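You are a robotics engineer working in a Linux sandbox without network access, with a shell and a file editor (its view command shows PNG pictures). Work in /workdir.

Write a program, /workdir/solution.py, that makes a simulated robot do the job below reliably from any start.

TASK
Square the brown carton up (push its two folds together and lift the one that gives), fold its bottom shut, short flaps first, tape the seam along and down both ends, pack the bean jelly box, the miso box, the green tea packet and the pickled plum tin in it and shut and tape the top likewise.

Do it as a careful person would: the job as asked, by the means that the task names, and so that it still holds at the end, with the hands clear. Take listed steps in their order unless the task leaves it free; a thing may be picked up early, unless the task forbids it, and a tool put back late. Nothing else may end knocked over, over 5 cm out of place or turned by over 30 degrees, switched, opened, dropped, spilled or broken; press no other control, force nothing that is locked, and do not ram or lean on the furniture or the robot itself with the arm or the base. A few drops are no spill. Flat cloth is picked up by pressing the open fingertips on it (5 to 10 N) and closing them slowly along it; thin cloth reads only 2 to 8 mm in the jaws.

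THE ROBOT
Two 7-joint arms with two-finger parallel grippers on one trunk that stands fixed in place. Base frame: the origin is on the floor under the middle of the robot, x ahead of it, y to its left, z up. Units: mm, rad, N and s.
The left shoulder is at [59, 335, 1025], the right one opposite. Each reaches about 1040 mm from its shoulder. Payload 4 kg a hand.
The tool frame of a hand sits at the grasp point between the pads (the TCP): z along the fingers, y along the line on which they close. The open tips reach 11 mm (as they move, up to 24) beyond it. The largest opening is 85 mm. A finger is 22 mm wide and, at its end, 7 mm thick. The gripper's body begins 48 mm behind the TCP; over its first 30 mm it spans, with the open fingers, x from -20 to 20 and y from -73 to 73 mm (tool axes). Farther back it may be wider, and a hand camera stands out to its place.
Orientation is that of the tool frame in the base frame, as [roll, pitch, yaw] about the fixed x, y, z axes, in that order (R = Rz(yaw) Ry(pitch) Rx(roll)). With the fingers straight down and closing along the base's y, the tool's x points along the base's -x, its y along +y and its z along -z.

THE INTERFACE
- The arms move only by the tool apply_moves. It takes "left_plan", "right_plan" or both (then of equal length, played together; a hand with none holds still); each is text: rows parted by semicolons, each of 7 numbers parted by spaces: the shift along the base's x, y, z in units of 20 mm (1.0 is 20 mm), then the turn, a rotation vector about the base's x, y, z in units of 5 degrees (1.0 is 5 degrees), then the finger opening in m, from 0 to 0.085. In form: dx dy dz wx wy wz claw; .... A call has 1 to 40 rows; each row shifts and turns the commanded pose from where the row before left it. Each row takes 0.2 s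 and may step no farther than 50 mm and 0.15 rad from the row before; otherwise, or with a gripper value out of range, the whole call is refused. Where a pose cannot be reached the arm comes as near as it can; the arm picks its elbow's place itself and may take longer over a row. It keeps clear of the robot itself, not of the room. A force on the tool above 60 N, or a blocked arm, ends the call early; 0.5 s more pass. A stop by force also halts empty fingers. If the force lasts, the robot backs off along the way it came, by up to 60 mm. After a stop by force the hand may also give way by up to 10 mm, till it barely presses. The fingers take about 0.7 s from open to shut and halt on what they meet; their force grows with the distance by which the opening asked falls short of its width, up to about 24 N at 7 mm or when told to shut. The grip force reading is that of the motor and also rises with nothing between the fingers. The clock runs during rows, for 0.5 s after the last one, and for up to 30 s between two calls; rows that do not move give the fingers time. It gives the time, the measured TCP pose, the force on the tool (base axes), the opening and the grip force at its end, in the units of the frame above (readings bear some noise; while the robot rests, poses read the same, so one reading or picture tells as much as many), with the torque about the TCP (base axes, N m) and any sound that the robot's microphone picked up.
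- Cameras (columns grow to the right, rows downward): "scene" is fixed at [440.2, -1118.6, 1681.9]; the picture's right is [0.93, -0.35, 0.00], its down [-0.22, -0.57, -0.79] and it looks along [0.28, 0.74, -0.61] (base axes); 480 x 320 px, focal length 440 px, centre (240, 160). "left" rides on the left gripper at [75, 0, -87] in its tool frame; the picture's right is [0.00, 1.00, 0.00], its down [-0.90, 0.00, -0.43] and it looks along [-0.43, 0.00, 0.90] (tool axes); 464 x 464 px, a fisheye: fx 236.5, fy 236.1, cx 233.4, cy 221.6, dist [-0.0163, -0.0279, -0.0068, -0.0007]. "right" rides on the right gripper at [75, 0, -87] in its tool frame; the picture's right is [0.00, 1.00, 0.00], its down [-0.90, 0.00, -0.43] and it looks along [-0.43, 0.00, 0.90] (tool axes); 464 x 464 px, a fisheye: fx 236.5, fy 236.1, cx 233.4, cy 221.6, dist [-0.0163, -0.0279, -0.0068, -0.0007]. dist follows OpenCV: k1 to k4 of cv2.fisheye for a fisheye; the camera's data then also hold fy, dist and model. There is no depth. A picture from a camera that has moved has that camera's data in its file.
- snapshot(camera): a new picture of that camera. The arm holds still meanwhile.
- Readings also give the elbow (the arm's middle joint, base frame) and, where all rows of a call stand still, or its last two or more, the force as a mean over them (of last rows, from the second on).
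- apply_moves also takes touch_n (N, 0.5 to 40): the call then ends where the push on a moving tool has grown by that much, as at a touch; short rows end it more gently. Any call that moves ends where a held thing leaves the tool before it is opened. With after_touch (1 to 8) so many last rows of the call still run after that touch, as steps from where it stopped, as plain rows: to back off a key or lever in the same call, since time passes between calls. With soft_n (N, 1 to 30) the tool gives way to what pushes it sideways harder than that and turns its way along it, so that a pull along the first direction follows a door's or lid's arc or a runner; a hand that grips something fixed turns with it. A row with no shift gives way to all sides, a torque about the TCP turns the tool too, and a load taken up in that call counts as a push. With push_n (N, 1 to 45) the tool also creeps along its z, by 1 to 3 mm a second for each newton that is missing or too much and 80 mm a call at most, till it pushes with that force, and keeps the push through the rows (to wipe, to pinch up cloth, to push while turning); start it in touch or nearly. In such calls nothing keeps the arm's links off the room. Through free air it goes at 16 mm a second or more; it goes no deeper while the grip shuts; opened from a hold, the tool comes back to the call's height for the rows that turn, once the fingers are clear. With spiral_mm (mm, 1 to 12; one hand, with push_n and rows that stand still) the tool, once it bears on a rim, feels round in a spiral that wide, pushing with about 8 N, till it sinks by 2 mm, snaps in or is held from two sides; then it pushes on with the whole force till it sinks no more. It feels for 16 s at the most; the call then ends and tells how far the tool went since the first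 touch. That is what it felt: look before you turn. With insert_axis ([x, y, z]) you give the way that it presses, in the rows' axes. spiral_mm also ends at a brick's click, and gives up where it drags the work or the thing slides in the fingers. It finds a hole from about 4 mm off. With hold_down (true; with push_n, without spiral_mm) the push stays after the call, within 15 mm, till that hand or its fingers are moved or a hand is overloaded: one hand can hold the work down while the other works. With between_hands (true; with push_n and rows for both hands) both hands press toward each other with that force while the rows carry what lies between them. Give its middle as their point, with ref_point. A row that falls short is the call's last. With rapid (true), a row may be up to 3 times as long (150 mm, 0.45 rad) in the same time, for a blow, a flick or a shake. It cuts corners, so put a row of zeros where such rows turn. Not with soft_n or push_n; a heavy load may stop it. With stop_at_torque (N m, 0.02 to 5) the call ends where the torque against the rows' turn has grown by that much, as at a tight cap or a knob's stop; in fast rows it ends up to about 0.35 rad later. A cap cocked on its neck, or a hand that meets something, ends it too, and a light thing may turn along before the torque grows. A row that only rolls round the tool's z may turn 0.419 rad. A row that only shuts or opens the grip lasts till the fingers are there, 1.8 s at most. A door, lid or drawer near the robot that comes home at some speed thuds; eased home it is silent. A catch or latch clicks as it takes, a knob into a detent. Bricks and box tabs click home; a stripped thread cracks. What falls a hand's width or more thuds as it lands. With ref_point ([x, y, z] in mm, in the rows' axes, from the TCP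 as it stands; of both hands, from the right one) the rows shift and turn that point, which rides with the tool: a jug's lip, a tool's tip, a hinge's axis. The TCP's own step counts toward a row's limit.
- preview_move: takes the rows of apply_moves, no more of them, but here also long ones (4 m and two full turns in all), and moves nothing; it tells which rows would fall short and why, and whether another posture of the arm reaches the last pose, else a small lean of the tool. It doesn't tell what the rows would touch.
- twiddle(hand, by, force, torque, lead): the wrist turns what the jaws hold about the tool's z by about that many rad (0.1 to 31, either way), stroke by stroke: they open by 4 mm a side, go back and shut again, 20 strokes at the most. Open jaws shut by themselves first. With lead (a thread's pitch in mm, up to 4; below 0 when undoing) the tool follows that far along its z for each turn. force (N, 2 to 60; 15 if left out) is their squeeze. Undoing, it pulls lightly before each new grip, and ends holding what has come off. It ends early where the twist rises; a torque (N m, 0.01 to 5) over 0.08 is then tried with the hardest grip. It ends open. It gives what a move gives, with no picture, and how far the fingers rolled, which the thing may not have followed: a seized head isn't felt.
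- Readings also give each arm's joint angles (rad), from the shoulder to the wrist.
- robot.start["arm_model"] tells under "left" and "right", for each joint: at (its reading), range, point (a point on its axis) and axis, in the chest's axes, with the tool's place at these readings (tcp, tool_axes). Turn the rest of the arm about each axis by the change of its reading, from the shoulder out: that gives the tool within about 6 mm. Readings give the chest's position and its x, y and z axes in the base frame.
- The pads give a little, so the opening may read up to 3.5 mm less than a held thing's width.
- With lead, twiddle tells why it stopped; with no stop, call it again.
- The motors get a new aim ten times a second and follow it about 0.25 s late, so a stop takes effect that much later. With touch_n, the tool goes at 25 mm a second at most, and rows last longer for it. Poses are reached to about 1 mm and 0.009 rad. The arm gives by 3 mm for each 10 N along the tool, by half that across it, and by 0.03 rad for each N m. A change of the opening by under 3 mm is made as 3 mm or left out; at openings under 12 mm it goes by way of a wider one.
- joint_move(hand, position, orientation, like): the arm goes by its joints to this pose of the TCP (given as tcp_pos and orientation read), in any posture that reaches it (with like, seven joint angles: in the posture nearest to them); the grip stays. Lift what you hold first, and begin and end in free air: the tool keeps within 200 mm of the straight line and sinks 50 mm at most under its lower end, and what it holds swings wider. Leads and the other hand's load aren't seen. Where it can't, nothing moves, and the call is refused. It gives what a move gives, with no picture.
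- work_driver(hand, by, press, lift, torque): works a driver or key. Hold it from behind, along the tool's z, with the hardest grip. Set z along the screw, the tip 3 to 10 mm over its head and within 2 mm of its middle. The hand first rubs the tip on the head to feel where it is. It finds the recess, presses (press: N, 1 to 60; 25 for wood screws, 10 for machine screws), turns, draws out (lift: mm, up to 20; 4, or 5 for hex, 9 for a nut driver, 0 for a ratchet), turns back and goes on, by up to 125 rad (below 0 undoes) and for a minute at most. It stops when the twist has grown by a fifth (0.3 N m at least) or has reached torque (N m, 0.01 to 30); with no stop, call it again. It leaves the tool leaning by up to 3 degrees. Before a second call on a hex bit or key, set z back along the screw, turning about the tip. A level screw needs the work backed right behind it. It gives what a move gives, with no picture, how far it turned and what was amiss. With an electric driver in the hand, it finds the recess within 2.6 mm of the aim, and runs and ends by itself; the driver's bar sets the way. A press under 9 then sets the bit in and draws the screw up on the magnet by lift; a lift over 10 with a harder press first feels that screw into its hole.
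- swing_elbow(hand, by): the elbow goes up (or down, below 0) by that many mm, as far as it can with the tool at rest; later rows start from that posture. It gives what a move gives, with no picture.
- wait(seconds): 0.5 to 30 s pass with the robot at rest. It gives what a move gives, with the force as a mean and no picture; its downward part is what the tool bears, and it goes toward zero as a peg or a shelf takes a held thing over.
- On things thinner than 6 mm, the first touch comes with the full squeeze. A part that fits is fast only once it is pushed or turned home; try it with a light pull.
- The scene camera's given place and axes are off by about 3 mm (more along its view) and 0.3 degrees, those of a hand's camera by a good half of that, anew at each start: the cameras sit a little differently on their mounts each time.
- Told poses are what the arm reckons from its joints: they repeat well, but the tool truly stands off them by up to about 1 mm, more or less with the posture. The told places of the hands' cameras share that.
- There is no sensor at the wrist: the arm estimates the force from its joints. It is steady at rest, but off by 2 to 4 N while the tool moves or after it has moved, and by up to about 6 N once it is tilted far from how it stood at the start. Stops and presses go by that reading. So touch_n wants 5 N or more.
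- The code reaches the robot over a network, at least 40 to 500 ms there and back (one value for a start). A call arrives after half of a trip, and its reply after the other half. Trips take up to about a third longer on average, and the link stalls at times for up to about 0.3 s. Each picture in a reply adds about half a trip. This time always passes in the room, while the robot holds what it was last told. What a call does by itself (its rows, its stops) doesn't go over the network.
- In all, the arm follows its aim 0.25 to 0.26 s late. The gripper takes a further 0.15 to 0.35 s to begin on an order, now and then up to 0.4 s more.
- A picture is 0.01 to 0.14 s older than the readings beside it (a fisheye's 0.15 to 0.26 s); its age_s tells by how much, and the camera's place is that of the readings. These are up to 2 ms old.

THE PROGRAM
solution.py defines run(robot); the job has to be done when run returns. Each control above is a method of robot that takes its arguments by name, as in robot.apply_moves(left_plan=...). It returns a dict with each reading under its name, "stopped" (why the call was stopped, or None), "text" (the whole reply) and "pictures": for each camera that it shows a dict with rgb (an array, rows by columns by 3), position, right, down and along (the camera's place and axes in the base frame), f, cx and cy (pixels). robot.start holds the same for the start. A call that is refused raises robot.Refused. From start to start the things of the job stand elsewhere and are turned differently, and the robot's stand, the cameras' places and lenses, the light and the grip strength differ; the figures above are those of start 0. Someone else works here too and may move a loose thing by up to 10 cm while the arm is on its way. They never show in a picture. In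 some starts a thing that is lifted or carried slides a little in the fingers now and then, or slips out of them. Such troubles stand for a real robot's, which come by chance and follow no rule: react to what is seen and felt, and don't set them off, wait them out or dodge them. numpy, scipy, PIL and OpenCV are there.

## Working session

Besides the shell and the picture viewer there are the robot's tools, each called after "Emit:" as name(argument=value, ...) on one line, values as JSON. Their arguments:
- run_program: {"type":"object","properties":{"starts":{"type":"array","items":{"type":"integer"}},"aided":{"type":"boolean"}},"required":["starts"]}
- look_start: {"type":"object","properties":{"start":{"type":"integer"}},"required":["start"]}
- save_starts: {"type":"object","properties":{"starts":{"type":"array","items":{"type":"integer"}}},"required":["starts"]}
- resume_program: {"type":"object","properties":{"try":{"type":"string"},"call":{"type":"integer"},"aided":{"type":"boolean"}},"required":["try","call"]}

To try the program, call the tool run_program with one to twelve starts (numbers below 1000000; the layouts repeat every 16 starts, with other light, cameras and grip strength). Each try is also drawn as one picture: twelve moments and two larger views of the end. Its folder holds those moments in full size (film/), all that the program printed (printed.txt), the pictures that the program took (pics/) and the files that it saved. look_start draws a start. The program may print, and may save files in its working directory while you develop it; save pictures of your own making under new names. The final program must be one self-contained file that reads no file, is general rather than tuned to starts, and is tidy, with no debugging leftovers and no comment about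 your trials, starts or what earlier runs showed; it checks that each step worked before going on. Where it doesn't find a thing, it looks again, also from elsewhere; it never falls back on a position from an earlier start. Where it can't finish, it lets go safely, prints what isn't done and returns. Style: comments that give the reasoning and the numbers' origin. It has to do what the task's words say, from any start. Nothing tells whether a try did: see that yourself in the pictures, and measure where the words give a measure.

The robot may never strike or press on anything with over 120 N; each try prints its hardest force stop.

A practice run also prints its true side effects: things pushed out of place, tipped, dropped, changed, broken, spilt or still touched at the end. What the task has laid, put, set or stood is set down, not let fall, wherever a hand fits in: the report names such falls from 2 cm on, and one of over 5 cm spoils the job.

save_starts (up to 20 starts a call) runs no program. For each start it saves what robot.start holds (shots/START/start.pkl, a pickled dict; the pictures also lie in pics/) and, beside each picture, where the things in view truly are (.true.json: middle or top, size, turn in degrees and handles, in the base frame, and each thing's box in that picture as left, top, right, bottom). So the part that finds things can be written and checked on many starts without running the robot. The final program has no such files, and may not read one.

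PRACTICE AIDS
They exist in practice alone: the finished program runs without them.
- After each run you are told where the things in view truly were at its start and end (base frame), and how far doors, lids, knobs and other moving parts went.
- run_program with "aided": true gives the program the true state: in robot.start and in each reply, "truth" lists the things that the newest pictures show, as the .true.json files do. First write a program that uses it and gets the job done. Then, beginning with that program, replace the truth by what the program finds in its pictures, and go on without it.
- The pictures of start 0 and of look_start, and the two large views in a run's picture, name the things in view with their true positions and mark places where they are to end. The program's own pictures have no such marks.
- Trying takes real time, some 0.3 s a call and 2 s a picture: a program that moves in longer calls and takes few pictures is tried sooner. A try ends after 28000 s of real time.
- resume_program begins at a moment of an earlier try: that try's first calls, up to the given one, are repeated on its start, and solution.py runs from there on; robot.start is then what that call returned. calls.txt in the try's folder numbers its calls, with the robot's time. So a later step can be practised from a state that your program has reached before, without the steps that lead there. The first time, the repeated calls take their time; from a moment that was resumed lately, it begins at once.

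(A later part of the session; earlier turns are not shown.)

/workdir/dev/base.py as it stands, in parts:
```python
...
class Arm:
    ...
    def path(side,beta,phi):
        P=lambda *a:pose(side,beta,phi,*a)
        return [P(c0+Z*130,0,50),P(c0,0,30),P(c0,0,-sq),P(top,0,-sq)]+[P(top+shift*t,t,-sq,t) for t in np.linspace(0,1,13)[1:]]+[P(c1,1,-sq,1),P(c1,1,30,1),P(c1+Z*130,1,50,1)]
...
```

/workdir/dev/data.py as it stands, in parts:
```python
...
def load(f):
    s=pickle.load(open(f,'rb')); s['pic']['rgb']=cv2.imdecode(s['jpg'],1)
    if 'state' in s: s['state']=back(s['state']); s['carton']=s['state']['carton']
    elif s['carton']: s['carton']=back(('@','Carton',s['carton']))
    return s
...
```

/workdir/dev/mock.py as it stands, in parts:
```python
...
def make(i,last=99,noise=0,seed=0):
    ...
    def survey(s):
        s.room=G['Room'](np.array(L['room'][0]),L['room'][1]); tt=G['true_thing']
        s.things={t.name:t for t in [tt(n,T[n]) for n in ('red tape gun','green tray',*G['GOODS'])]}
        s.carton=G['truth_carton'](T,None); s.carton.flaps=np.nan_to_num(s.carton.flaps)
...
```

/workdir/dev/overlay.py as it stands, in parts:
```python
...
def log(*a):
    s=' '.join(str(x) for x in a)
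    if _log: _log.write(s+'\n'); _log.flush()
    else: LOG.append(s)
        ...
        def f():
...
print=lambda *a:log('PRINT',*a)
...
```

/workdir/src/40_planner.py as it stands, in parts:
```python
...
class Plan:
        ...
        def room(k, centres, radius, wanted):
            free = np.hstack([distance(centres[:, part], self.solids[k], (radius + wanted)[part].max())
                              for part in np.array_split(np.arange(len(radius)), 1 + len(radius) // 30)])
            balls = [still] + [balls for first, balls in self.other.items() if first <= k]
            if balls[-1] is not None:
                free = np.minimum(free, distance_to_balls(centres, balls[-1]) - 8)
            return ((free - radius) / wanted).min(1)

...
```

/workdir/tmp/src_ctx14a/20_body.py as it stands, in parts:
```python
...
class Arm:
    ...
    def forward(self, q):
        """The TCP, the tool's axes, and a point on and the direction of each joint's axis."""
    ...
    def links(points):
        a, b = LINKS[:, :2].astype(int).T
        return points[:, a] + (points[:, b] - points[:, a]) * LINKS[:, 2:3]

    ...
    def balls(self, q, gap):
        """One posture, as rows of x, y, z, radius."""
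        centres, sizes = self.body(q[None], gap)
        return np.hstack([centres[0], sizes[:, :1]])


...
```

```bash
cd /workdir; sed -n 330,421p src/70_plans.py;  awk '/^==/{k=$2} k==17' runs/072_start500/log.txt | sed -E 's/[0-9.>-]*>[0-9.>-]*//g; s/hardest press.*//' | cut -c1-150 | sed -n '1,52p'
```

```text
def gun_grip(slant=60, spot=-48):
    """The tool's place and axes in the gun's frame, the fingers slant degrees off the handle.

    The pads resist only 0.28 N m about their closing line, so to carry the gun they hold the handle near the roll.
    """
    return vec(spot, HANDLE_Y, 0), frame(vec(cosd(slant), 0, -sind(slant)), -Y)


def at_gun(gun, grip, gap):
    return Pose(gun.centre + apply(gun.axes, grip[0]), gun.axes @ grip[1], gap)


def plan_gun(plan, gun, grip, solids, gap=50):
    """Down to the gun as it lies and up with it; or, backward, putting it down."""
    pose, rearward = at_gun(gun, grip, gap), plan.some(0, 60)
    plan.cost = {"right": rearward / 300}
    high = pose + Z * col(plan.some(120, 160)) - gun.axes[:, 0] * col(rearward)
    plan.add("start", solids, right=high)
    plan.add("hover", solids, right=pose.back(30) + Z * 35)
    plan.add("on", solids, right=pose)
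    plan.add("up", solids, right=pose + Z * 25)
    plan.add("up", solids, right=high)


def plan_gun_slide(plan, gun, goal, solids):
    """The right hand, held flat for reach, takes the gun by its handle's end and slides it to goal."""
    grip = gun_grip(plan.some(28, 60), plan.some(-135, -100))
    before, after = (np.vstack([solids, thing.solids()]) for thing in (gun, goal))
    plan.add("start", before, right=at_gun(gun, grip, 50).back(50) + Z * 75)
    plan.add("hover", before, right=at_gun(gun, grip, 50).back(30) + Z * 35)
    plan.add("on", before, right=at_gun(gun, grip, 50))
    plan.add("slide", solids, right=at_gun(goal, grip, 50))
    plan.add("leave", after, right=at_gun(goal, grip, 50).back(30) + Z * 15)
    plan.add("leave", after, right=at_gun(goal, grip, 50).back(50) + Z * 75)
    plan.result = goal


TAB = 46.0      # how far the tape runs down each end: nearly half its height
LANDING = 14.0  # how far in from the edge the roller comes down on the top


def plan_tape(plan, carton, grip, holding, solids):
    """The roller goes up the far end, along the seam and down the near end, where the blade cuts.

    The handle leans toward the way of travel. On the near end the blade meets the card when that
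    lean is 42 degrees: so the gun comes down at well over that, and is then tipped to cut.
    The left hand, holding, keeps both flaps down till 80 mm of tape do so; then it makes way
    and presses beside the seam with shut fingers, which keeps the carton from sliding. On a
    second try it may be there already.
    """
    plan.busy, plan.through = ("left",), ("right",)
    far, end = carton.axes[:, 0], LONG / 2 + CARD
    top = carton.centre + Z * (HIGH / 2 + CARD)
    first, middle, last = plan.some(-25, 8), plan.some(0, 40), plan.some(54, 59)
    plan.cost = {"right": np.abs(first + 8) / 200}

    point, into = carton.on_flap(2, plan.some(14, 24), far * col(plan.some(-45, 45)))
    brace = touch(point, turn(far, plan.some(-25, 0)) @ turn(Z, plan.some(-50, 8)) @ holding.tool, 0, into) if holding.gap else holding

    def add(stage, point, normal, lean, press=0.0, off=0.0, **left):
        nose = -Z * col(cosd(lean)) + far * col(sind(lean))
        side = far * col(cosd(lean)) + Z * col(sind(lean))
        axes = np.stack([nose, side, np.cross(nose, side)], -1)
        out = Z * cosd(normal) + far * sind(normal)
        place = top + point + out * (ROLLER_RADIUS + off) + axes @ (grip[0] - ROLLER)
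        plan.add(stage, solids[:1] if "cut" in stage else solids, right=Pose(place, axes @ grip[1], 0, -out * press), **left)

    add("start", far * end - Z * TAB, 90, first, off=26, left=holding.pressing(-Z * HOLD))
    for depth in (TAB, *np.linspace(TAB, 8, 5)):
        add("up", far * end - Z * depth, 90, first, 12)
    # The flaps' layers form steps at the edge. Pressed on these, the roller hangs and the gun is prised out of line.
    for way, normal, off, t in ((0, 80, -6, 0), (0, 45, 2, 0.1), (0, 10, 4, 0.2), (LANDING, 0, 4, 0.3)):
        add("over", far * (end - way), normal, first + (middle - first) * t, off=off)
    for t in (0, *np.linspace(0, 1, 7)):
        add("on", far * (end - LANDING - (85 - LANDING) * t), 0, first + (middle - first) * (0.3 + 0.7 * t), 4)
    plan.add("make way", solids, left=holding + Z * 16)
    plan.add("make way", solids, left=brace + Z * 16)
    plan.add("brace", solids, left=brace.pressing(-Z * HOLD))
    for t in np.linspace(0, 1, 9)[1:]:
        add("along", far * (end - 85 - (2 * end - 95) * t), 0, middle + (last - middle) * min(1.3 * t, 1), 4 + 3 * t)
    for depth, normal, press in ((0, 0, 6), (0, -25, 2), (0, -60, 0), (10, -90, 0)):
        add("round", -far * end - Z * depth, normal, last, press)
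    for depth in (12, *np.linspace(12, TAB - 2, 8)):
        add("down", -far * end - Z * depth, -90, last, 12)
    add("cut", -far * end - Z * (TAB - 2), -90, 40, 11)
    add("cut again", -far * end - Z * (TAB - 2), -90, 33, 13)
    add("leave", -far * end - Z * TAB, -90, 40, off=12)
    add("leave", -far * end + Z * 20, -90, 32, off=55)
    plan.add("let go", solids, left=brace + Z * 25)
    plan.add("let go", solids, left=brace.back(70) + Z * 70)


== 17 tape the top  call 412  t=1001
 plan take the tape gun =1.00 1.00 1s ['r az172 ln30']
  413  1005           R e[1 0 0] F[ 0  2 -2] g50  
      unconvincing tray call 416 0.00/0/0.0 (no truth)
  417  1014 hover     R e[-1  0  0] F[ 0 -1 -1] g50  
      unconvincing tray call 418 0.00/0/0.0 (no truth)
  419  1018 on        R e[0 0 0] F[ 0 -2  0] g50  
  420  1020           R e[0 0 0] F[ 0 -2 -1] g22  
  421  1024 up        R e[0 0 0] F[ 1 -2 -6] g22  
   grip call 422 place [-50.5 -18.   -3.8] slant 50 stayed False centre err [-1.  1.  1.]
 plan tape the seam =1.00 1.00 2s ['r az-145 ln61', 'l az106 ln55']
   grip call 430 place [-52.  -18.   -0.5] slant 51 stayed True centre err [-1.  1. -3.]
  431  1051 start     L e[ 1  0 11] F[-1  2 22] g65  
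  432  1053           R e[ 3 -3  1] F[ 6  1 -7] g22  rip | 
  433  1054           R e[ 4 -3  1] F[ 6  1 -7] g22  
  434  1055           R e[ 3 -3  1] F[ 4  0 -9] g22  rip | 
  435  1056           R e[ 4 -3  2] F[ 4  0 -7] g22  
  436  1057           R e[ 4 -3  1] F[ 4  0 -7] g23  rip | 
  437  1058           R e[ 3 -3  2] F[ 5 -1 -7] g23  
  438  1062 over      R e[1 1 1] F[ 2  2 -5] g22  
  439  1063           R e[0 0 3] F[1 2 0] g22  rip | 
  440  1064           R e[0 0 5] F[2 2 4] g22  
  441  1066           R e[1 0 5] F[2 0 2] g22  rip | 
  442  1068           R e[ 1 -1  5] F[1 0 1] g22  
  443  1069           R e[ 1 -1  4] F[1 0 1] g22  rip | 
  444  1071           R e[1 0 4] F[2 0 2] g22  rip | 
  445  1073           R e[1 0 4] F[0 0 2] g22  
  446  1074           R e[1 0 4] F[ 1 -1  1] g22  rip | 
  447  1077 make way  L e[0 1 0] F[ 0 -1  1] g0  
  448  1079 brace     L e[ 1  0 11] F[-4  3 19] g0  
  449  1080           R e[1 0 4] F[ 1 -1  3] g22  rip | 
  450  1082           R e[2 0 4] F[ 1 -1  3] g22  
  451  1084           R e[1 0 5] F[ 0 -1  3] g22  rip | 
  452  1086           R e[1 0 4] F[ 2 -1  2] g22  rip | 
  453  1087           R e[1 1 4] F[ 2 -2  3] g22  rip | 
  454  1089           R e[0 0 3] F[-1 -2  3] g23  rip | 
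  455  1090           R e[2 0 3] F[ 1 -1  2] g23  rip | 
  456  1092           R e[1 0 3] F[ 1 -1  2] g23  rip | 
  457  1094 round     R e[-1  1  1] F[-1 -1 -6] g22  
  458  1095           R e[-3  3  0] F[-6  2 -7] g23  rip | 
  459  1096           R e[-3  3  1] F[-6  2 -7] g23  
  460  1097           R e[-3  3  0] F[-6  2 -5] g23  rip | 
  461  1098           R e[-3  3  2] F[-5  0 -5] g23  
  462  1098           R e[-4  3  0] F[-5  2 -6] g23  
  463  1099           R e[-3  3  1] F[-6  1 -5] g23  
  464  1100           R e[-4  3  1] F[-6  2 -5] g23  rip | 
  465  1101           R e[-3  4  1] F[-6  2 -5] g23  
  466  1102           R e[-3  4  1] F[-6  1 -5] g23  snap rip | 
  467  1103           R e[0 1 1] F[-1 -1 -6] g22  snap rip | 
FAILED 17 tape the top call 467 Trouble('the tape did not stick all along the seam') 
PRINT As I went to tape the top: the tape did not stick all along the seam.
== 17 tape the top  call 467  t=1103 AGAIN
```

```bash
cd /workdir; for s in 500 499; do echo "### $s"; awk '/^==/{k=$2} k==17' runs/072_start$s/log.txt | sed -E 's/[0-9.>-]*>[0-9.>-]*//g; s/hardest press.*//' | cut -c1-130 | awk '/plan tape/{print} /grip call/{g=$0} / start /{print g} / brace /{on=1} /FAILED/{print; on=0} on' | sed -E 's/ +/ /g; s/ g2[23]//; s/^ [0-9]+ [0-9]+ R//' | tr '\n' ';' | sed 's/FAILED/\nFAILED/g; s/plan tape/\n\nplan tape/g'; echo; done
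```

```text
### 500
 

plan tape the seam =1.00 1.00 2s ['r az-145 ln61', 'l az106 ln55']; grip call 430 place [-52. -18. -0.5] slant 51 stayed True centre err [-1. 1. -3.]; 448 1079 brace L e[ 1 0 11] F[-4 3 19] g0 ; e[1 0 4] F[ 1 -1 3] rip | ; e[2 0 4] F[ 1 -1 3] ; e[1 0 5] F[ 0 -1 3] rip | ; e[1 0 4] F[ 2 -1 2] rip | ; e[1 1 4] F[ 2 -2 3] rip | ; e[0 0 3] F[-1 -2 3] rip | ; e[2 0 3] F[ 1 -1 2] rip | ; e[1 0 3] F[ 1 -1 2] rip | ; 457 1094 round R e[-1 1 1] F[-1 -1 -6] ; e[-3 3 0] F[-6 2 -7] rip | ; e[-3 3 1] F[-6 2 -7] ; e[-3 3 0] F[-6 2 -5] rip | ; e[-3 3 2] F[-5 0 -5] ; e[-4 3 0] F[-5 2 -6] ; e[-3 3 1] F[-6 1 -5] ; e[-4 3 1] F[-6 2 -5] rip | ; e[-3 4 1] F[-6 2 -5] ; e[-3 4 1] F[-6 1 -5] snap rip | ; e[0 1 1] F[-1 -1 -6] snap rip | ;
FAILED 17 tape the top call 467 Trouble('the tape did not stick all along the seam') ; 

plan tape the seam =1.00 1.00 1s ['r az-149 ln65', 'l az106 ln55']; grip call 495 place [-52.6 -18. -1.7] slant 49 stayed True centre err [-1. 1. -2.]; 513 1198 brace L e[ 0 0 11] F[-4 2 20] g0 ; e[ 1 -1 4] F[ 1 -2 2] ; e[ 1 -1 4] F[ 0 -1 2] rip | ; e[ 1 -1 4] F[ 2 -1 1] rip | ; e[ 0 -1 4] F[ 0 -1 2] rip | ; e[ 1 -1 4] F[0 0 3] rip | ; e[ 1 -2 3] F[ 0 -1 1] rip | ; e[ 1 -2 3] F[ 0 -2 1] rip | ; e[ 1 -1 4] F[ 0 -3 1] rip | ; 522 1213 round R e[0 0 2] F[-2 0 -5] ; e[-3 3 2] F[-6 3 -6] rip | ; e[-3 2 3] F[-7 3 -6] g24 ; e[-2 2 1] F[-6 2 -5] g24 ; e[-3 2 2] F[-6 2 -4] g24 ; e[-3 2 2] F[-6 2 -4] g24 ; e[-3 2 2] F[-6 2 -5] g25 rip | ; e[-2 2 2] F[-6 2 -4] g25 ; e[-3 2 2] F[-6 2 -5] g25 snap rip | ; e[-2 2 2] F[-6 2 -5] g25 ; e[1 0 0] F[-1 0 -6] ;
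FAILED 17 tape the top call 532 Trouble('the tape did not stick all along the seam') ; 

plan tape the seam =1.00 1.00 2s ['r az-145 ln59', 'l az106 ln55']; grip call 562 place [-51.7 -18. -0.1] slant 49 stayed True centre err [-1. 0. -3.]; 580 1326 brace L e[ 0 1 11] F[-5 3 20] g0 ; e[-1 -1 4] F[2 1 2] rip | ; e[ 1 -1 5] F[2 0 2] rip | ; e[ 0 -1 4] F[1 0 2] ; e[-1 -1 4] F[ 0 -2 2] rip | ; e[-1 0 3] F[ 0 -1 1] rip | ; e[ 1 -1 2] F[ 0 -2 1] rip | ; e[0 0 2] F[ 0 -2 1] rip | ; e[0 0 1] F[ 1 -2 1] rip | ; 589 1344 round R e[0 0 1] F[-3 -1 -6] ; e[-2 1 0] F[-5 2 -6] rip | ; e[-2 2 1] F[-6 1 -6] g24 ; e[-3 1 1] F[-5 2 -5] g24 rip | ; e[-2 1 1] F[-6 1 -5] g24 ; e[-2 1 1] F[-6 1 -5] g24 ; e[-2 1 0] F[-6 1 -5] g24 rip | ; e[-2 1 1] F[-6 1 -5] g24 ; e[-2 1 0] F[-5 1 -6] g24 ; e[-2 1 1] F[-6 1 -5] g24 snap rip | ; e[0 0 0] F[ 0 -2 -7] ;
FAILED 17 tape the top call 599 Trouble('the tape did not stick all along the seam') ; 

plan tape the seam =1.00 1.00 2s ['r az-149 ln61', 'l az106 ln55']; grip call 627 place [-53.4 -18. 2.5] slant 50 stayed True centre err [ 1. -0. -5.]; 645 1446 brace L e[ 0 0 11] F[-5 2 19] g0 ; e[ 1 -1 4] F[ 1 -1 1] rip | ; e[ 2 -1 4] F[ 0 -1 1] ; e[1 0 4] F[ 0 -2 2] rip | ; e[ 2 -1 3] F[ 0 -2 1] rip | ; e[2 0 4] F[ 0 -2 3] rip | ; e[ 1 -1 4] F[ 0 -2 2] rip | ; e[ 1 -1 3] F[ 0 -2 2] rip | ; e[ 1 -1 3] F[ 1 -3 2] rip | ; 654 1461 round R e[-1 0 0] F[-2 0 -5] ; e[-3 2 1] F[-7 2 -6] rip | ; e[-3 3 1] F[-8 1 -5] g24 ; e[-3 2 1] F[-7 1 -5] g24 rip | ; e[-3 3 1] F[-7 2 -3] g24 ; e[-4 2 0] F[-7 2 -4] g24 ; e[-4 2 1] F[-7 2 -5] g24 ; e[-4 2 1] F[-7 2 -4] g24 rip | ; e[-3 3 1] F[-7 2 -4] g24 ; e[-4 3 1] F[-7 1 -4] g24 snap rip | ; e[0 0 0] F[-1 -2 -7] ;
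FAILED 17 tape the top call 664 Trouble('the tape did not stick all along the seam') ;
### 499
 

plan tape the seam =0.97 0.97 3s ['r az-140 ln61', 'l az110 ln47']; grip call 376 place [-48.5 -18. -5.5] slant 49 stayed True centre err [-2. 0. 2.]; 394 970 brace L e[ 1 -1 12] F[0 6 6] g0 ; e[ 0 -1 4] F[ 1 -1 7] rip; e[ 1 -1 4] F[ 2 -1 7] rip; e[ 1 -1 4] F[ 3 -2 7] rip; e[ 1 -1 4] F[ 1 -1 7] rip; e[ 1 -1 3] F[ 1 -2 5] rip; e[1 0 4] F[ 1 -3 5] rip; e[1 0 4] F[ 1 -1 5] ; e[0 0 3] F[ 1 -2 4] rip; 403 986 round R e[ 0 -1 1] F[ 0 -2 -5] C[3 0 0] rip rip; e[-3 1 1] F[-8 2 -4] ; e[-3 0 1] F[-9 2 -3] g24 rip; e[-3 1 1] F[-10 3 -2] g24 ; e[-3 0 1] F[-8 2 -2] g24 ; e[-3 0 1] F[-8 2 -3] g24 rip; e[-3 -1 1] F[-8 2 -2] g24 ; e[-3 0 1] F[-8 0 -3] g24 snap rip;
FAILED 17 tape the top call 413 Trouble('the tape did not stick all along the seam') ; 

plan tape the seam =1.00 1.00 2s ['r az-138 ln63', 'l az110 ln47']; 

plan tape the seam =1.00 1.00 2s ['r az-140 ln55', 'l az110 ln47']; grip call 442 place [-49.8 -18. -3.5] slant 46 stayed True centre err [-2. 1. 2.]; 460 1082 brace L e[ 1 -1 12] F[1 5 7] g0 ; e[1 0 5] F[3 0 9] rip; e[ 1 -1 4] F[ 2 0 11] rip; e[1 0 4] F[ 2 -1 8] rip; e[ 0 -1 3] F[ 2 -2 9] rip; e[-1 0 4] F[ 2 -2 6] rip; e[-1 1 3] F[ 0 -3 5] rip; e[0 1 3] F[ 2 -3 5] ; e[0 0 3] F[ 2 -2 5] rip; 469 1100 round R e[-6 0 3] F[-2 -2 -8] C[4 1 0] rip; e[-4 1 0] F[-7 3 -3] C[3 0 0] rip; e[-4 1 0] F[-8 2 -2] ; e[-4 1 0] F[-8 1 -3] rip; e[-4 2 0] F[-7 1 -2] ; e[-4 1 0] F[-6 1 -3] ; e[-4 1 0] F[-8 2 -3] ; e[-4 1 0] F[-8 2 -4] rip; e[-5 1 0] F[-8 1 -4] ; e[-4 1 0] F[-7 2 -3] snap rip; e[-2 1 0] F[ 1 -1 -4] snap rip;
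FAILED 17 tape the top call 479 Trouble('the tape did not stick all along the seam') ; 

plan tape the seam =1.00 1.00 1s ['r az-137 ln57', 'l az110 ln47']; grip call 506 place [-50.3 -18. -5.7] slant 48 stayed True centre err [-2. 0. 2.]; 524 1189 brace L e[ 0 -1 12] F[0 8 6] g0 ; e[ 0 -1 4] F[1 0 8] rip; e[ 1 -1 4] F[ 1 -2 6] rip; e[ 1 -1 4] F[ 2 -1 7] rip; e[1 0 3] F[ 2 -1 8] rip; e[0 1 2] F[ 1 -3 4] rip; e[0 0 2] F[ 2 -1 5] rip; e[0 0 2] F[ 2 -2 6] rip; 533 1206 round R e[-1 2 5] F[-2 0 11] g24 rip; e[-1 1 4] F[-1 0 9] g24 rip; e[-1 2 4] F[-2 -1 11] g24 ; e[-1 2 4] F[-2 -1 10] g25 ; e[-1 2 4] F[-1 0 10] g27 ; e[0 3 4] F[-1 1 11] g28 rip; e[0 4 5] F[-1 1 10] g29 ; e[0 4 5] F[ 1 2 11] g30 ; e[0 2 4] F[0 0 9] g32 ; e[0 2 4] F[-1 0 11] g33 ; 543 1217 cut R e[-1 1 4] F[-1 1 10] g36 ; 544 1219 cut again R e[-1 0 3] F[ 0 1 10] g38 ; e[-1 1 -2] F[ 1 0 -3] snap;
FAILED 17 tape the top call 545 Trouble('the blade did not cut the tape') ;
FAILED 17 tape the top call 565 Slipped('it slipped out of the fingers') ;
```

View /workdir/runs/072_start500/film.png

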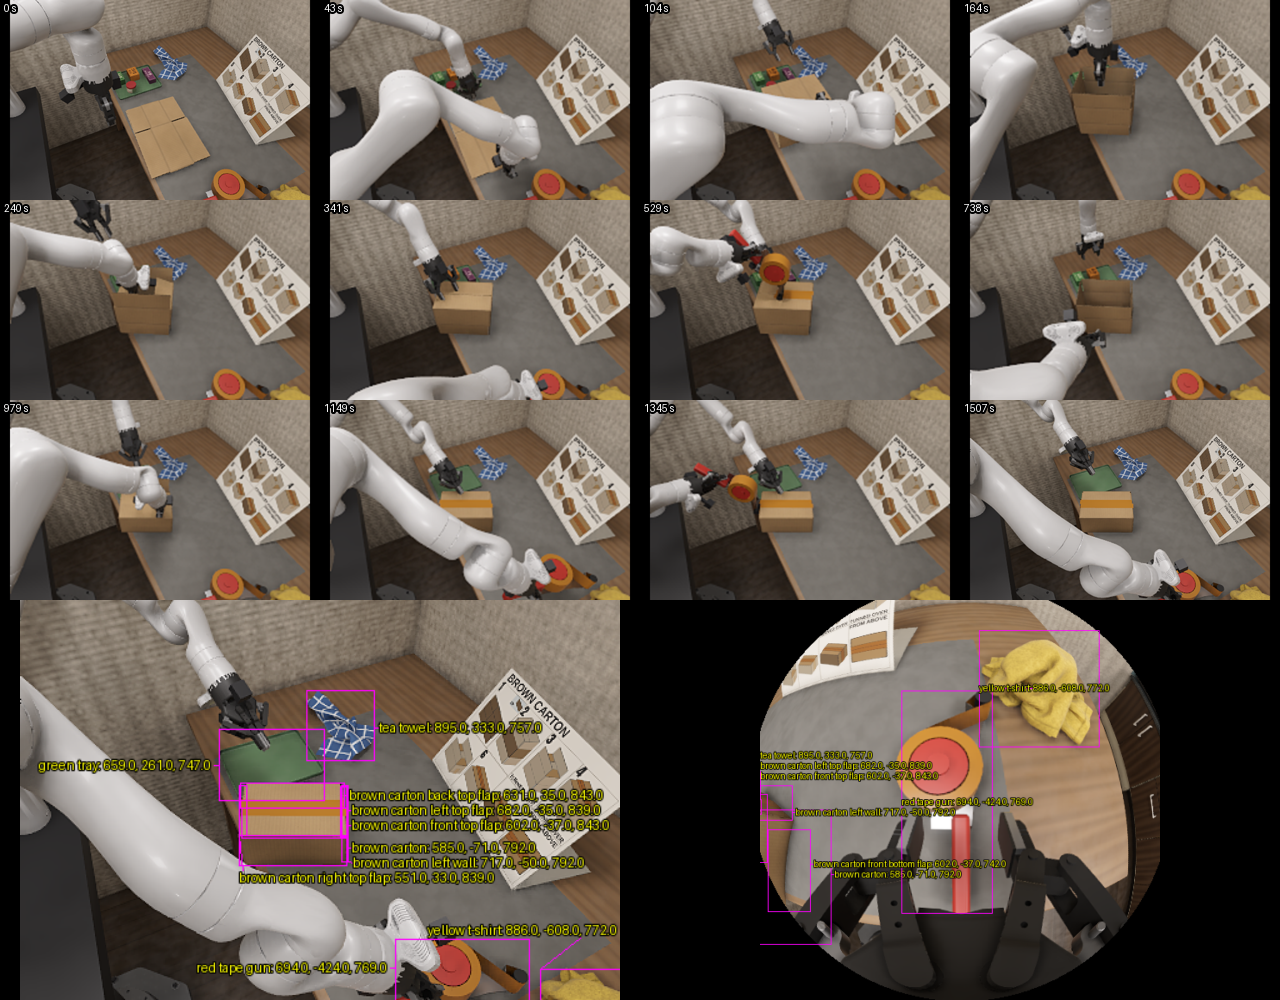

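```bash
cd /workdir; cat > tmp/q.py <<'EOF'
import sys,glob,pickle,re; sys.path.insert(0,'/workdir/dev')
from mock import *
G,r=make(4,99); st=pickle.load(open('runs/072_start500/state07.pkl','rb'))[2]
arm=G['Arm']({**r.start,**st},'right'); la=G['Arm']({**r.start,**st},'left'); job=G['Job'](r); job.survey()
for n in (143,168,200,201,202,203,234,430,468,495):
    try: s=pickle.load(open('runs/072_start500/shot%03d.pkl'%n,'rb'))
    except: continue
    q=s['q']['right']; p,t,pts,_=arm.forward(q[None]); L=arm.links(pts)[0]
    print(n,np.round(q,2).tolist(),'tcp',p[0].round(),'elbow',pts[0,3].round(),'wrist',pts[0,5].round(),'rest',(G['distance'](L,job.room.rest)-G['LINKS'][:,3]).round(),'left',(G['distance_to_balls'](L,la.balls(s['q']['left'],0))-G['LINKS'][:,3]).round())
EOF
python3 tmp/q.py; grep -n "off plan" runs/072_start*/log.txt | cut -c1-220 | sed 's/runs.072_start//; s/log.txt//' | head -30; sed -n 110,186p src/20_body.py
```

```text
143 [0.13, 0.87, 0.35, 0.84, 1.99, -1.29, 1.34] tcp [ 786. -108. 1063.] elbow [ 381. -293. 1295.] wrist [ 691. -328. 1259.] rest [ 56. 144. 223. 295. 366. 377. 312. 251.] left [413. 394. 373. 356. 350. 352. 366. 378.]
168 [2.37, 0.6, 1.64, 2.14, 0.78, -0.09, 2.75] tcp [ 403.   99. 1109.] elbow [-106. -150. 1368.] wrist [ 154.  -36. 1234.] rest [  -8.  -47.  -87. -134.  -48.   19.   84.  129.] left [516. 501. 491. 484. 423. 367. 317. 277.]
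234 [0.75, 0.12, -0.49, 1.95, -1.87, -0.56, -0.85] tcp [ 385.  113. 1123.] elbow [  99. -302. 1443.] wrist [ 177.  -35. 1297.] rest [ 80. 101.  99.  89. 102. 124. 143. 152.] left [563. 568. 568. 549. 478. 411. 342. 281.]
430 [-0.21, 1.12, -0.83, 0.75, -0.06, 1.0, -2.14] tcp [805. -86. 987.] elbow [ 428. -415. 1211.] wrist [ 723. -310. 1185.] rest [ 53. 140. 218. 290. 380. 311. 242. 181.] left [492. 490. 490. 491. 465. 446. 434. 425.]
468 [1.41, 0.51, -0.07, 2.19, -1.16, -0.98, -1.65] tcp [342. 148. 986.] elbow [  99. -128. 1392.] wrist [  95.    7. 1108.] rest [61. 67. 70. 65. 78. 79. 78. 70.] left [543. 516. 492. 471. 414. 363. 319. 284.]
495 [-0.21, 1.11, -0.82, 0.76, -0.06, 1.0, -2.14] tcp [803. -91. 990.] elbow [ 424. -416. 1217.] wrist [ 720. -312. 1190.] rest [ 53. 139. 218. 290. 381. 316. 247. 186.] left [555. 548. 545. 545. 512. 483. 462. 446.]
496/:222:      joints of right off plan by 0.28 [1.25, 0.63, -0.15, 2.21, -1.25, -1.19, -1.71] [1.46, 0.6, 0.13, 2.21, -1.28, -1.03, -1.72]
496/:233:      joints of right off plan by 0.29 [0.94, 0.43, -0.18, 2.3, -0.97, -0.84, -1.92] [1.22, 0.43, 0.11, 2.28, -1.03, -0.77, -1.94]
496/:234:      joints of right off plan by 0.33 [0.99, 0.22, -0.19, 2.15, -1.41, -0.66, -1.53] [1.28, 0.21, 0.14, 2.15, -1.45, -0.59, -1.51]
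496/:236:      joints of right off plan by 0.33 [1.0, 0.22, -0.19, 2.16, -1.4, -0.66, -1.53] [1.28, 0.21, 0.14, 2.15, -1.45, -0.59, -1.51]
505/:217:      joints of right off plan by 0.28 [1.24, 0.66, -0.14, 2.15, -1.33, -1.23, -1.65] [1.44, 0.65, 0.14, 2.16, -1.35, -1.07, -1.69]
505/:228:      joints of right off plan by 0.29 [0.93, 0.44, -0.17, 2.27, -1.08, -0.86, -1.87] [1.2, 0.45, 0.12, 2.26, -1.1, -0.79, -1.92]
505/:229:      joints of right off plan by 0.33 [0.97, 0.24, -0.2, 2.12, -1.49, -0.72, -1.5] [1.25, 0.24, 0.13, 2.13, -1.49, -0.63, -1.52]
505/:231:      joints of right off plan by 0.33 [0.97, 0.24, -0.2, 2.12, -1.49, -0.72, -1.5] [1.25, 0.24, 0.13, 2.13, -1.49, -0.63, -1.52]
506/:19:      joints of left off plan by 0.37 [-0.66, 0.8, -0.01, 2.4, -1.84, 0.71, -0.09] [-0.94, 0.86, -0.38, 2.39, -1.94, 0.45, 0.06]
506/:21:      joints of left off plan by 0.52 [-0.76, 0.13, 0.13, 2.27, -0.9, 1.01, -1.11] [-1.23, 0.17, -0.39, 2.24, -0.84, 0.94, -1.17]
506/:23:      joints of left off plan by 0.52 [-0.76, 0.14, 0.13, 2.27, -0.9, 1.01, -1.1] [-1.23, 0.17, -0.39, 2.24, -0.84, 0.94, -1.17]
506/:25:      joints of left off plan by 0.52 [-0.76, 0.14, 0.13, 2.27, -0.9, 1.01, -1.1] [-1.23, 0.17, -0.39, 2.24, -0.84, 0.94, -1.17]
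506/:26:      joints of left off plan by 0.52 [-0.76, 0.14, 0.13, 2.27, -0.9, 1.01, -1.1] [-1.23, 0.17, -0.39, 2.24, -0.84, 0.94, -1.17]
511/:233:      joints of right off plan by 0.30 [1.19, 0.63, -0.22, 2.11, 1.72, 1.22, 1.59] [1.41, 0.6, 0.08, 2.12, 1.68, 1.05, 1.58]
511/:244:      joints of right off plan by 0.31 [0.9, 0.42, -0.24, 2.21, 1.89, 0.83, 1.46] [1.18, 0.42, 0.07, 2.21, 1.86, 0.75, 1.43]
511/:245:      joints of right off plan by 0.34 [0.9, 0.24, -0.3, 2.06, 1.48, 0.74, 1.85] [1.19, 0.22, 0.05, 2.07, 1.43, 0.65, 1.87]
511/:247:      joints of right off plan by 0.34 [0.9, 0.24, -0.3, 2.06, 1.48, 0.74, 1.85] [1.19, 0.22, 0.05, 2.07, 1.43, 0.65, 1.87]
        and the TCP, it sags from 34 on; that takes the tape gun's 0.4 kg at the end of a nearly level arm.
        """
        elbow, wrist, tcp = points[:, 3] - self.shoulder, points[:, 5] - self.shoulder, place - self.shoulder
        return 34 - 9.81e-3 * dot(2.0 * elbow + 1.9 * wrist + (1.5 if len(self.load) else 1.1) * tcp, unit(level(elbow)))

    def hand(self, gap):
        return np.vstack([hand_balls(gap), self.load])

    @staticmethod
    def links(points):
        a, b = LINKS[:, :2].astype(int).T
        return points[:, a] + (points[:, b] - points[:, a]) * LINKS[:, 2:3]

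    def body(self, q, gap):
        """The centres of all balls for each posture (links first), and their radius and room."""
        place, tool, points, _ = self.forward(q)
        hand = self.hand(gap)
        centres = np.concatenate([self.links(points), place[:, None] + hand[:, :3] @ flip(tool)], 1)
        return centres, np.vstack([LINKS[:, 3:], hand[:, 3:]])

    def balls(self, q, gap):
        """One posture, as rows of x, y, z, radius."""
        centres, sizes = self.body(q[None], gap)
        return np.hstack([centres[0], sizes[:, :1]])


def aim(azimuth, lean, roll=0):
    """Tool axes for a hand that leans from upright toward an azimuth.

    With no roll the fingers close along a level line and the camera is on the upper side.
    """
    upright = np.column_stack([-X, Y, -Z])
    return turn(Z, azimuth) @ turn(Y, lean) @ upright @ turn(Z, roll)


def touch(point, tool, gap, toward, finger=0):
    """The pose in which the tips, going toward a direction, first meet something at a point.

    finger is +1 or -1 for the one finger on that side of the tool's y, or 0 for both.
    Within 5 degrees of flat, the middle of an edge counts instead of its corner.
    """
    lead = np.clip(12 * apply(flip(tool), toward), -1, 1)
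    middle = finger * (gap + TIP_THICK) / 2
    half = np.where(finger == 0, gap / 2 + TIP_THICK, TIP_THICK / 2)
    corner = vec(lead[..., 0] * TIP_WIDTH / 2, middle + lead[..., 1] * half, tip_reach(gap))
    return Pose(point - apply(tool, corner), tool, gap)


class Pose:
    """A hand's place, axes and opening.

    press is added to the place only when the move is made: the arm is springy (about
    0.75 mm for each N), so aiming past a surface sets the force on it.
    """

    def __init__(self, place, tool, gap, press=np.zeros(3)):
        self.place, self.tool, self.gap, self.press = place, tool, gap, press

    def __add__(self, shift):
        return Pose(self.place + shift, self.tool, self.gap, self.press)

    def __sub__(self, shift):
        return self + -shift

    def pressing(self, press):
        return Pose(self.place, self.tool, self.gap, press)

    def opened(self, gap):
        return Pose(self.place, self.tool, gap, self.press)

    def back(self, length):
        """Drawn back along the fingers."""
        return self - self.tool[..., 2] * length

    def carried(self, spin, start, end):
        """Moved with a thing that turns by spin while its point start goes to end."""
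        return Pose(end + apply(spin, self.place - start), spin @ self.tool, self.gap, apply(spin, self.press))
```

```bash
cd /workdir; cat > tmp/q2.py <<'EOF'
import sys,glob,pickle,re; sys.path.insert(0,'/workdir/dev')
from mock import *
for d in sorted(glob.glob('runs/072_start*')+glob.glob('runs/065_start*')):
    L=open(d+'/log.txt').read().split('\n')
    for i,l in enumerate(L):
        if re.match(r' +\d+ +\d+ start ',l):
            n=int(l.split()[0])
            try: s=pickle.load(open(d+'/shot%03d.pkl'%(n-1),'rb'))
            except: continue
            nx=min([int(f[-7:-4]) for f in glob.glob(d+'/shot*') if int(f[-7:-4])>n],default=None)
            if not nx: continue
            e=pickle.load(open(d+'/shot%03d.pkl'%nx,'rb'))
            if 'G' not in globals(): G,r=make(0,99); arm=G['Arm'](r.start,'right')
            def sw(q):
                p=arm.forward(q[None])[2][0]; ln=G['unit'](p[5]-p[1]); u=p[3]-p[1]; side=G['unit'](np.cross(ln,G['Z'])); up=np.cross(side,ln); return np.degrees(np.arctan2(u@side,u@up))
            print(d[-3:],int(d[-3:])%16,n,np.round(s['q']['right'],1).tolist(),'sw %.0f'%sw(s['q']['right']),'->',np.round(e['q']['right'],1).tolist(),'sw %.0f'%sw(e['q']['right']))
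EOF
python3 tmp/q2.py
```

```text
496 0 140 [-0.5, 0.7, -0.5, 1.2, -0.7, 0.9, -1.8] sw 21 -> [-0.0, 0.2, -1.3, 2.1, -1.6, -0.8, -1.2] sw 14
496 0 383 [-0.7, 1.0, -1.0, 1.3, 0.0, 0.7, -2.2] sw 49 -> [1.0, 0.2, -0.2, 2.2, -1.4, -0.7, -1.5] sw 3
499 3 144 [-1.1, 1.0, -0.6, 0.7, -0.3, 1.8, -1.3] sw 33 -> [-2.5, 0.3, -0.8, 1.9, -0.4, 1.9, 0.0] sw 13
499 3 377 [-1.0, 1.1, -0.5, 0.6, -0.3, 1.8, -1.3] sw 30 -> [-2.7, 0.7, -0.7, 2.1, -0.2, 1.5, 0.6] sw 25
499 3 443 [-1.0, 1.1, -0.5, 0.6, -0.3, 1.8, -1.3] sw 27 -> [-2.6, 0.6, -0.5, 2.2, -0.2, 1.5, 0.7] sw 17
499 3 507 [-1.0, 1.1, -0.3, 0.6, -0.5, 1.8, -1.2] sw 20 -> [-2.1, 0.3, -0.3, 2.0, -0.5, 1.6, 0.2] sw 7
500 4 144 [0.1, 0.9, 0.4, 0.8, 2.0, -1.3, 1.3] sw -15 -> [2.4, 0.6, 1.6, 2.1, 0.8, -0.1, 2.8] sw -45
500 4 195 [-0.3, 1.1, -1.3, 0.8, -2.7, -1.1, 0.7] sw 67 -> [0.7, 0.1, -0.5, 2.0, -1.9, -0.6, -0.8] sw 4
500 4 431 [-0.2, 1.1, -0.8, 0.8, -0.1, 1.0, -2.1] sw 44 -> [1.4, 0.5, -0.1, 2.2, -1.2, -1.0, -1.6] sw 3
500 4 496 [-0.2, 1.1, -0.8, 0.8, -0.1, 1.0, -2.1] sw 43 -> [1.5, 0.6, -0.1, 2.2, -1.2, -1.1, -1.7] sw 3
500 4 563 [-0.1, 1.0, -0.4, 0.8, 2.6, -1.0, 1.2] sw 20 -> [1.1, 0.6, -0.5, 2.2, 2.0, 1.2, 1.6] sw 15
500 4 628 [-0.2, 1.1, -0.7, 0.7, -0.2, 1.0, -2.1] sw 37 -> [1.4, 0.5, -0.1, 2.2, -1.2, -1.0, -1.6] sw 3
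504 8 160 [-1.2, 1.1, -1.2, 0.8, 0.1, 1.8, -1.5] sw 62 -> [-2.7, 1.1, -1.8, 1.7, -0.0, 1.9, -0.8] sw 80
504 8 414 [-1.0, 1.0, -0.5, 0.9, -0.4, 1.7, -1.2] sw 24 -> [-2.3, 0.3, -0.5, 2.0, -0.3, 1.7, 0.3] sw 9
505 9 129 [-0.6, 0.8, -0.6, 1.3, -0.6, 0.8, -1.8] sw 25 -> [0.0, 0.2, -1.2, 2.1, -1.5, -0.8, -1.3] sw 13
505 9 362 [-0.8, 0.9, -1.0, 1.4, -0.1, 0.6, -2.2] sw 45 -> [1.0, 0.2, -0.2, 2.1, -1.5, -0.7, -1.5] sw 3
506 10 135 [0.2, 1.1, -1.1, 0.7, -2.5, -0.8, 0.4] sw 58 -> [1.1, 0.6, -0.4, 1.3, -1.8, -0.8, -0.8] sw 17
506 10 382 [0.4, 1.0, 0.1, 0.8, -1.1, 0.9, -1.9] sw -6 -> [1.2, 0.6, -0.2, 1.5, -1.5, -0.6, -1.2] sw 7
507 11 136 [0.3, 1.1, -1.0, 0.7, -2.3, -0.7, 0.2] sw 54 -> [0.4, 1.0, -1.1, 0.4, -2.3, -1.0, 0.2] sw 57
507 11 180 [0.3, 1.1, -1.1, 0.7, -2.2, -0.8, 0.2] sw 60 -> [0.4, 1.0, -1.2, 0.5, -2.2, -1.0, 0.2] sw 62
507 11 222 [0.3, 1.1, -1.0, 0.7, -2.3, -0.7, 0.2] sw 53 -> [0.4, 1.0, -1.0, 0.5, -2.4, -1.0, 0.2] sw 54
507 11 264 [0.3, 1.1, -1.1, 0.7, -2.2, -0.8, 0.2] sw 59 -> [0.4, 1.0, -1.1, 0.4, -2.3, -1.0, 0.2] sw 60
509 13 146 [0.1, 1.2, -1.3, 0.7, -2.4, -0.8, 0.3] sw 70 -> [0.2, 1.1, -1.3, 0.5, -2.4, -1.0, 0.3] sw 70
509 13 190 [0.2, 1.1, -1.4, 0.7, -2.1, -0.9, 0.2] sw 71 -> [0.3, 1.0, -1.4, 0.5, -2.2, -1.1, 0.2] sw 72
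509 13 232 [0.1, 1.2, -1.3, 0.7, -2.3, -0.9, 0.3] sw 71 -> [0.2, 1.0, -1.3, 0.5, -2.4, -1.1, 0.3] sw 71
509 13 274 [0.1, 1.2, -1.4, 0.8, -2.3, -0.8, 0.3] sw 72 -> [0.2, 1.0, -1.4, 0.6, -2.3, -1.0, 0.2] sw 73
511 15 168 [-0.7, 0.8, -0.8, 1.3, 2.6, -0.7, 1.3] sw 36 -> [-0.2, 0.2, -1.4, 2.2, 1.8, 0.7, 1.7] sw 13
511 15 411 [-0.4, 0.8, -0.3, 1.2, 2.5, -0.9, 1.3] sw 15 -> [0.9, 0.2, -0.3, 2.1, 1.5, 0.7, 1.8] sw 5
```

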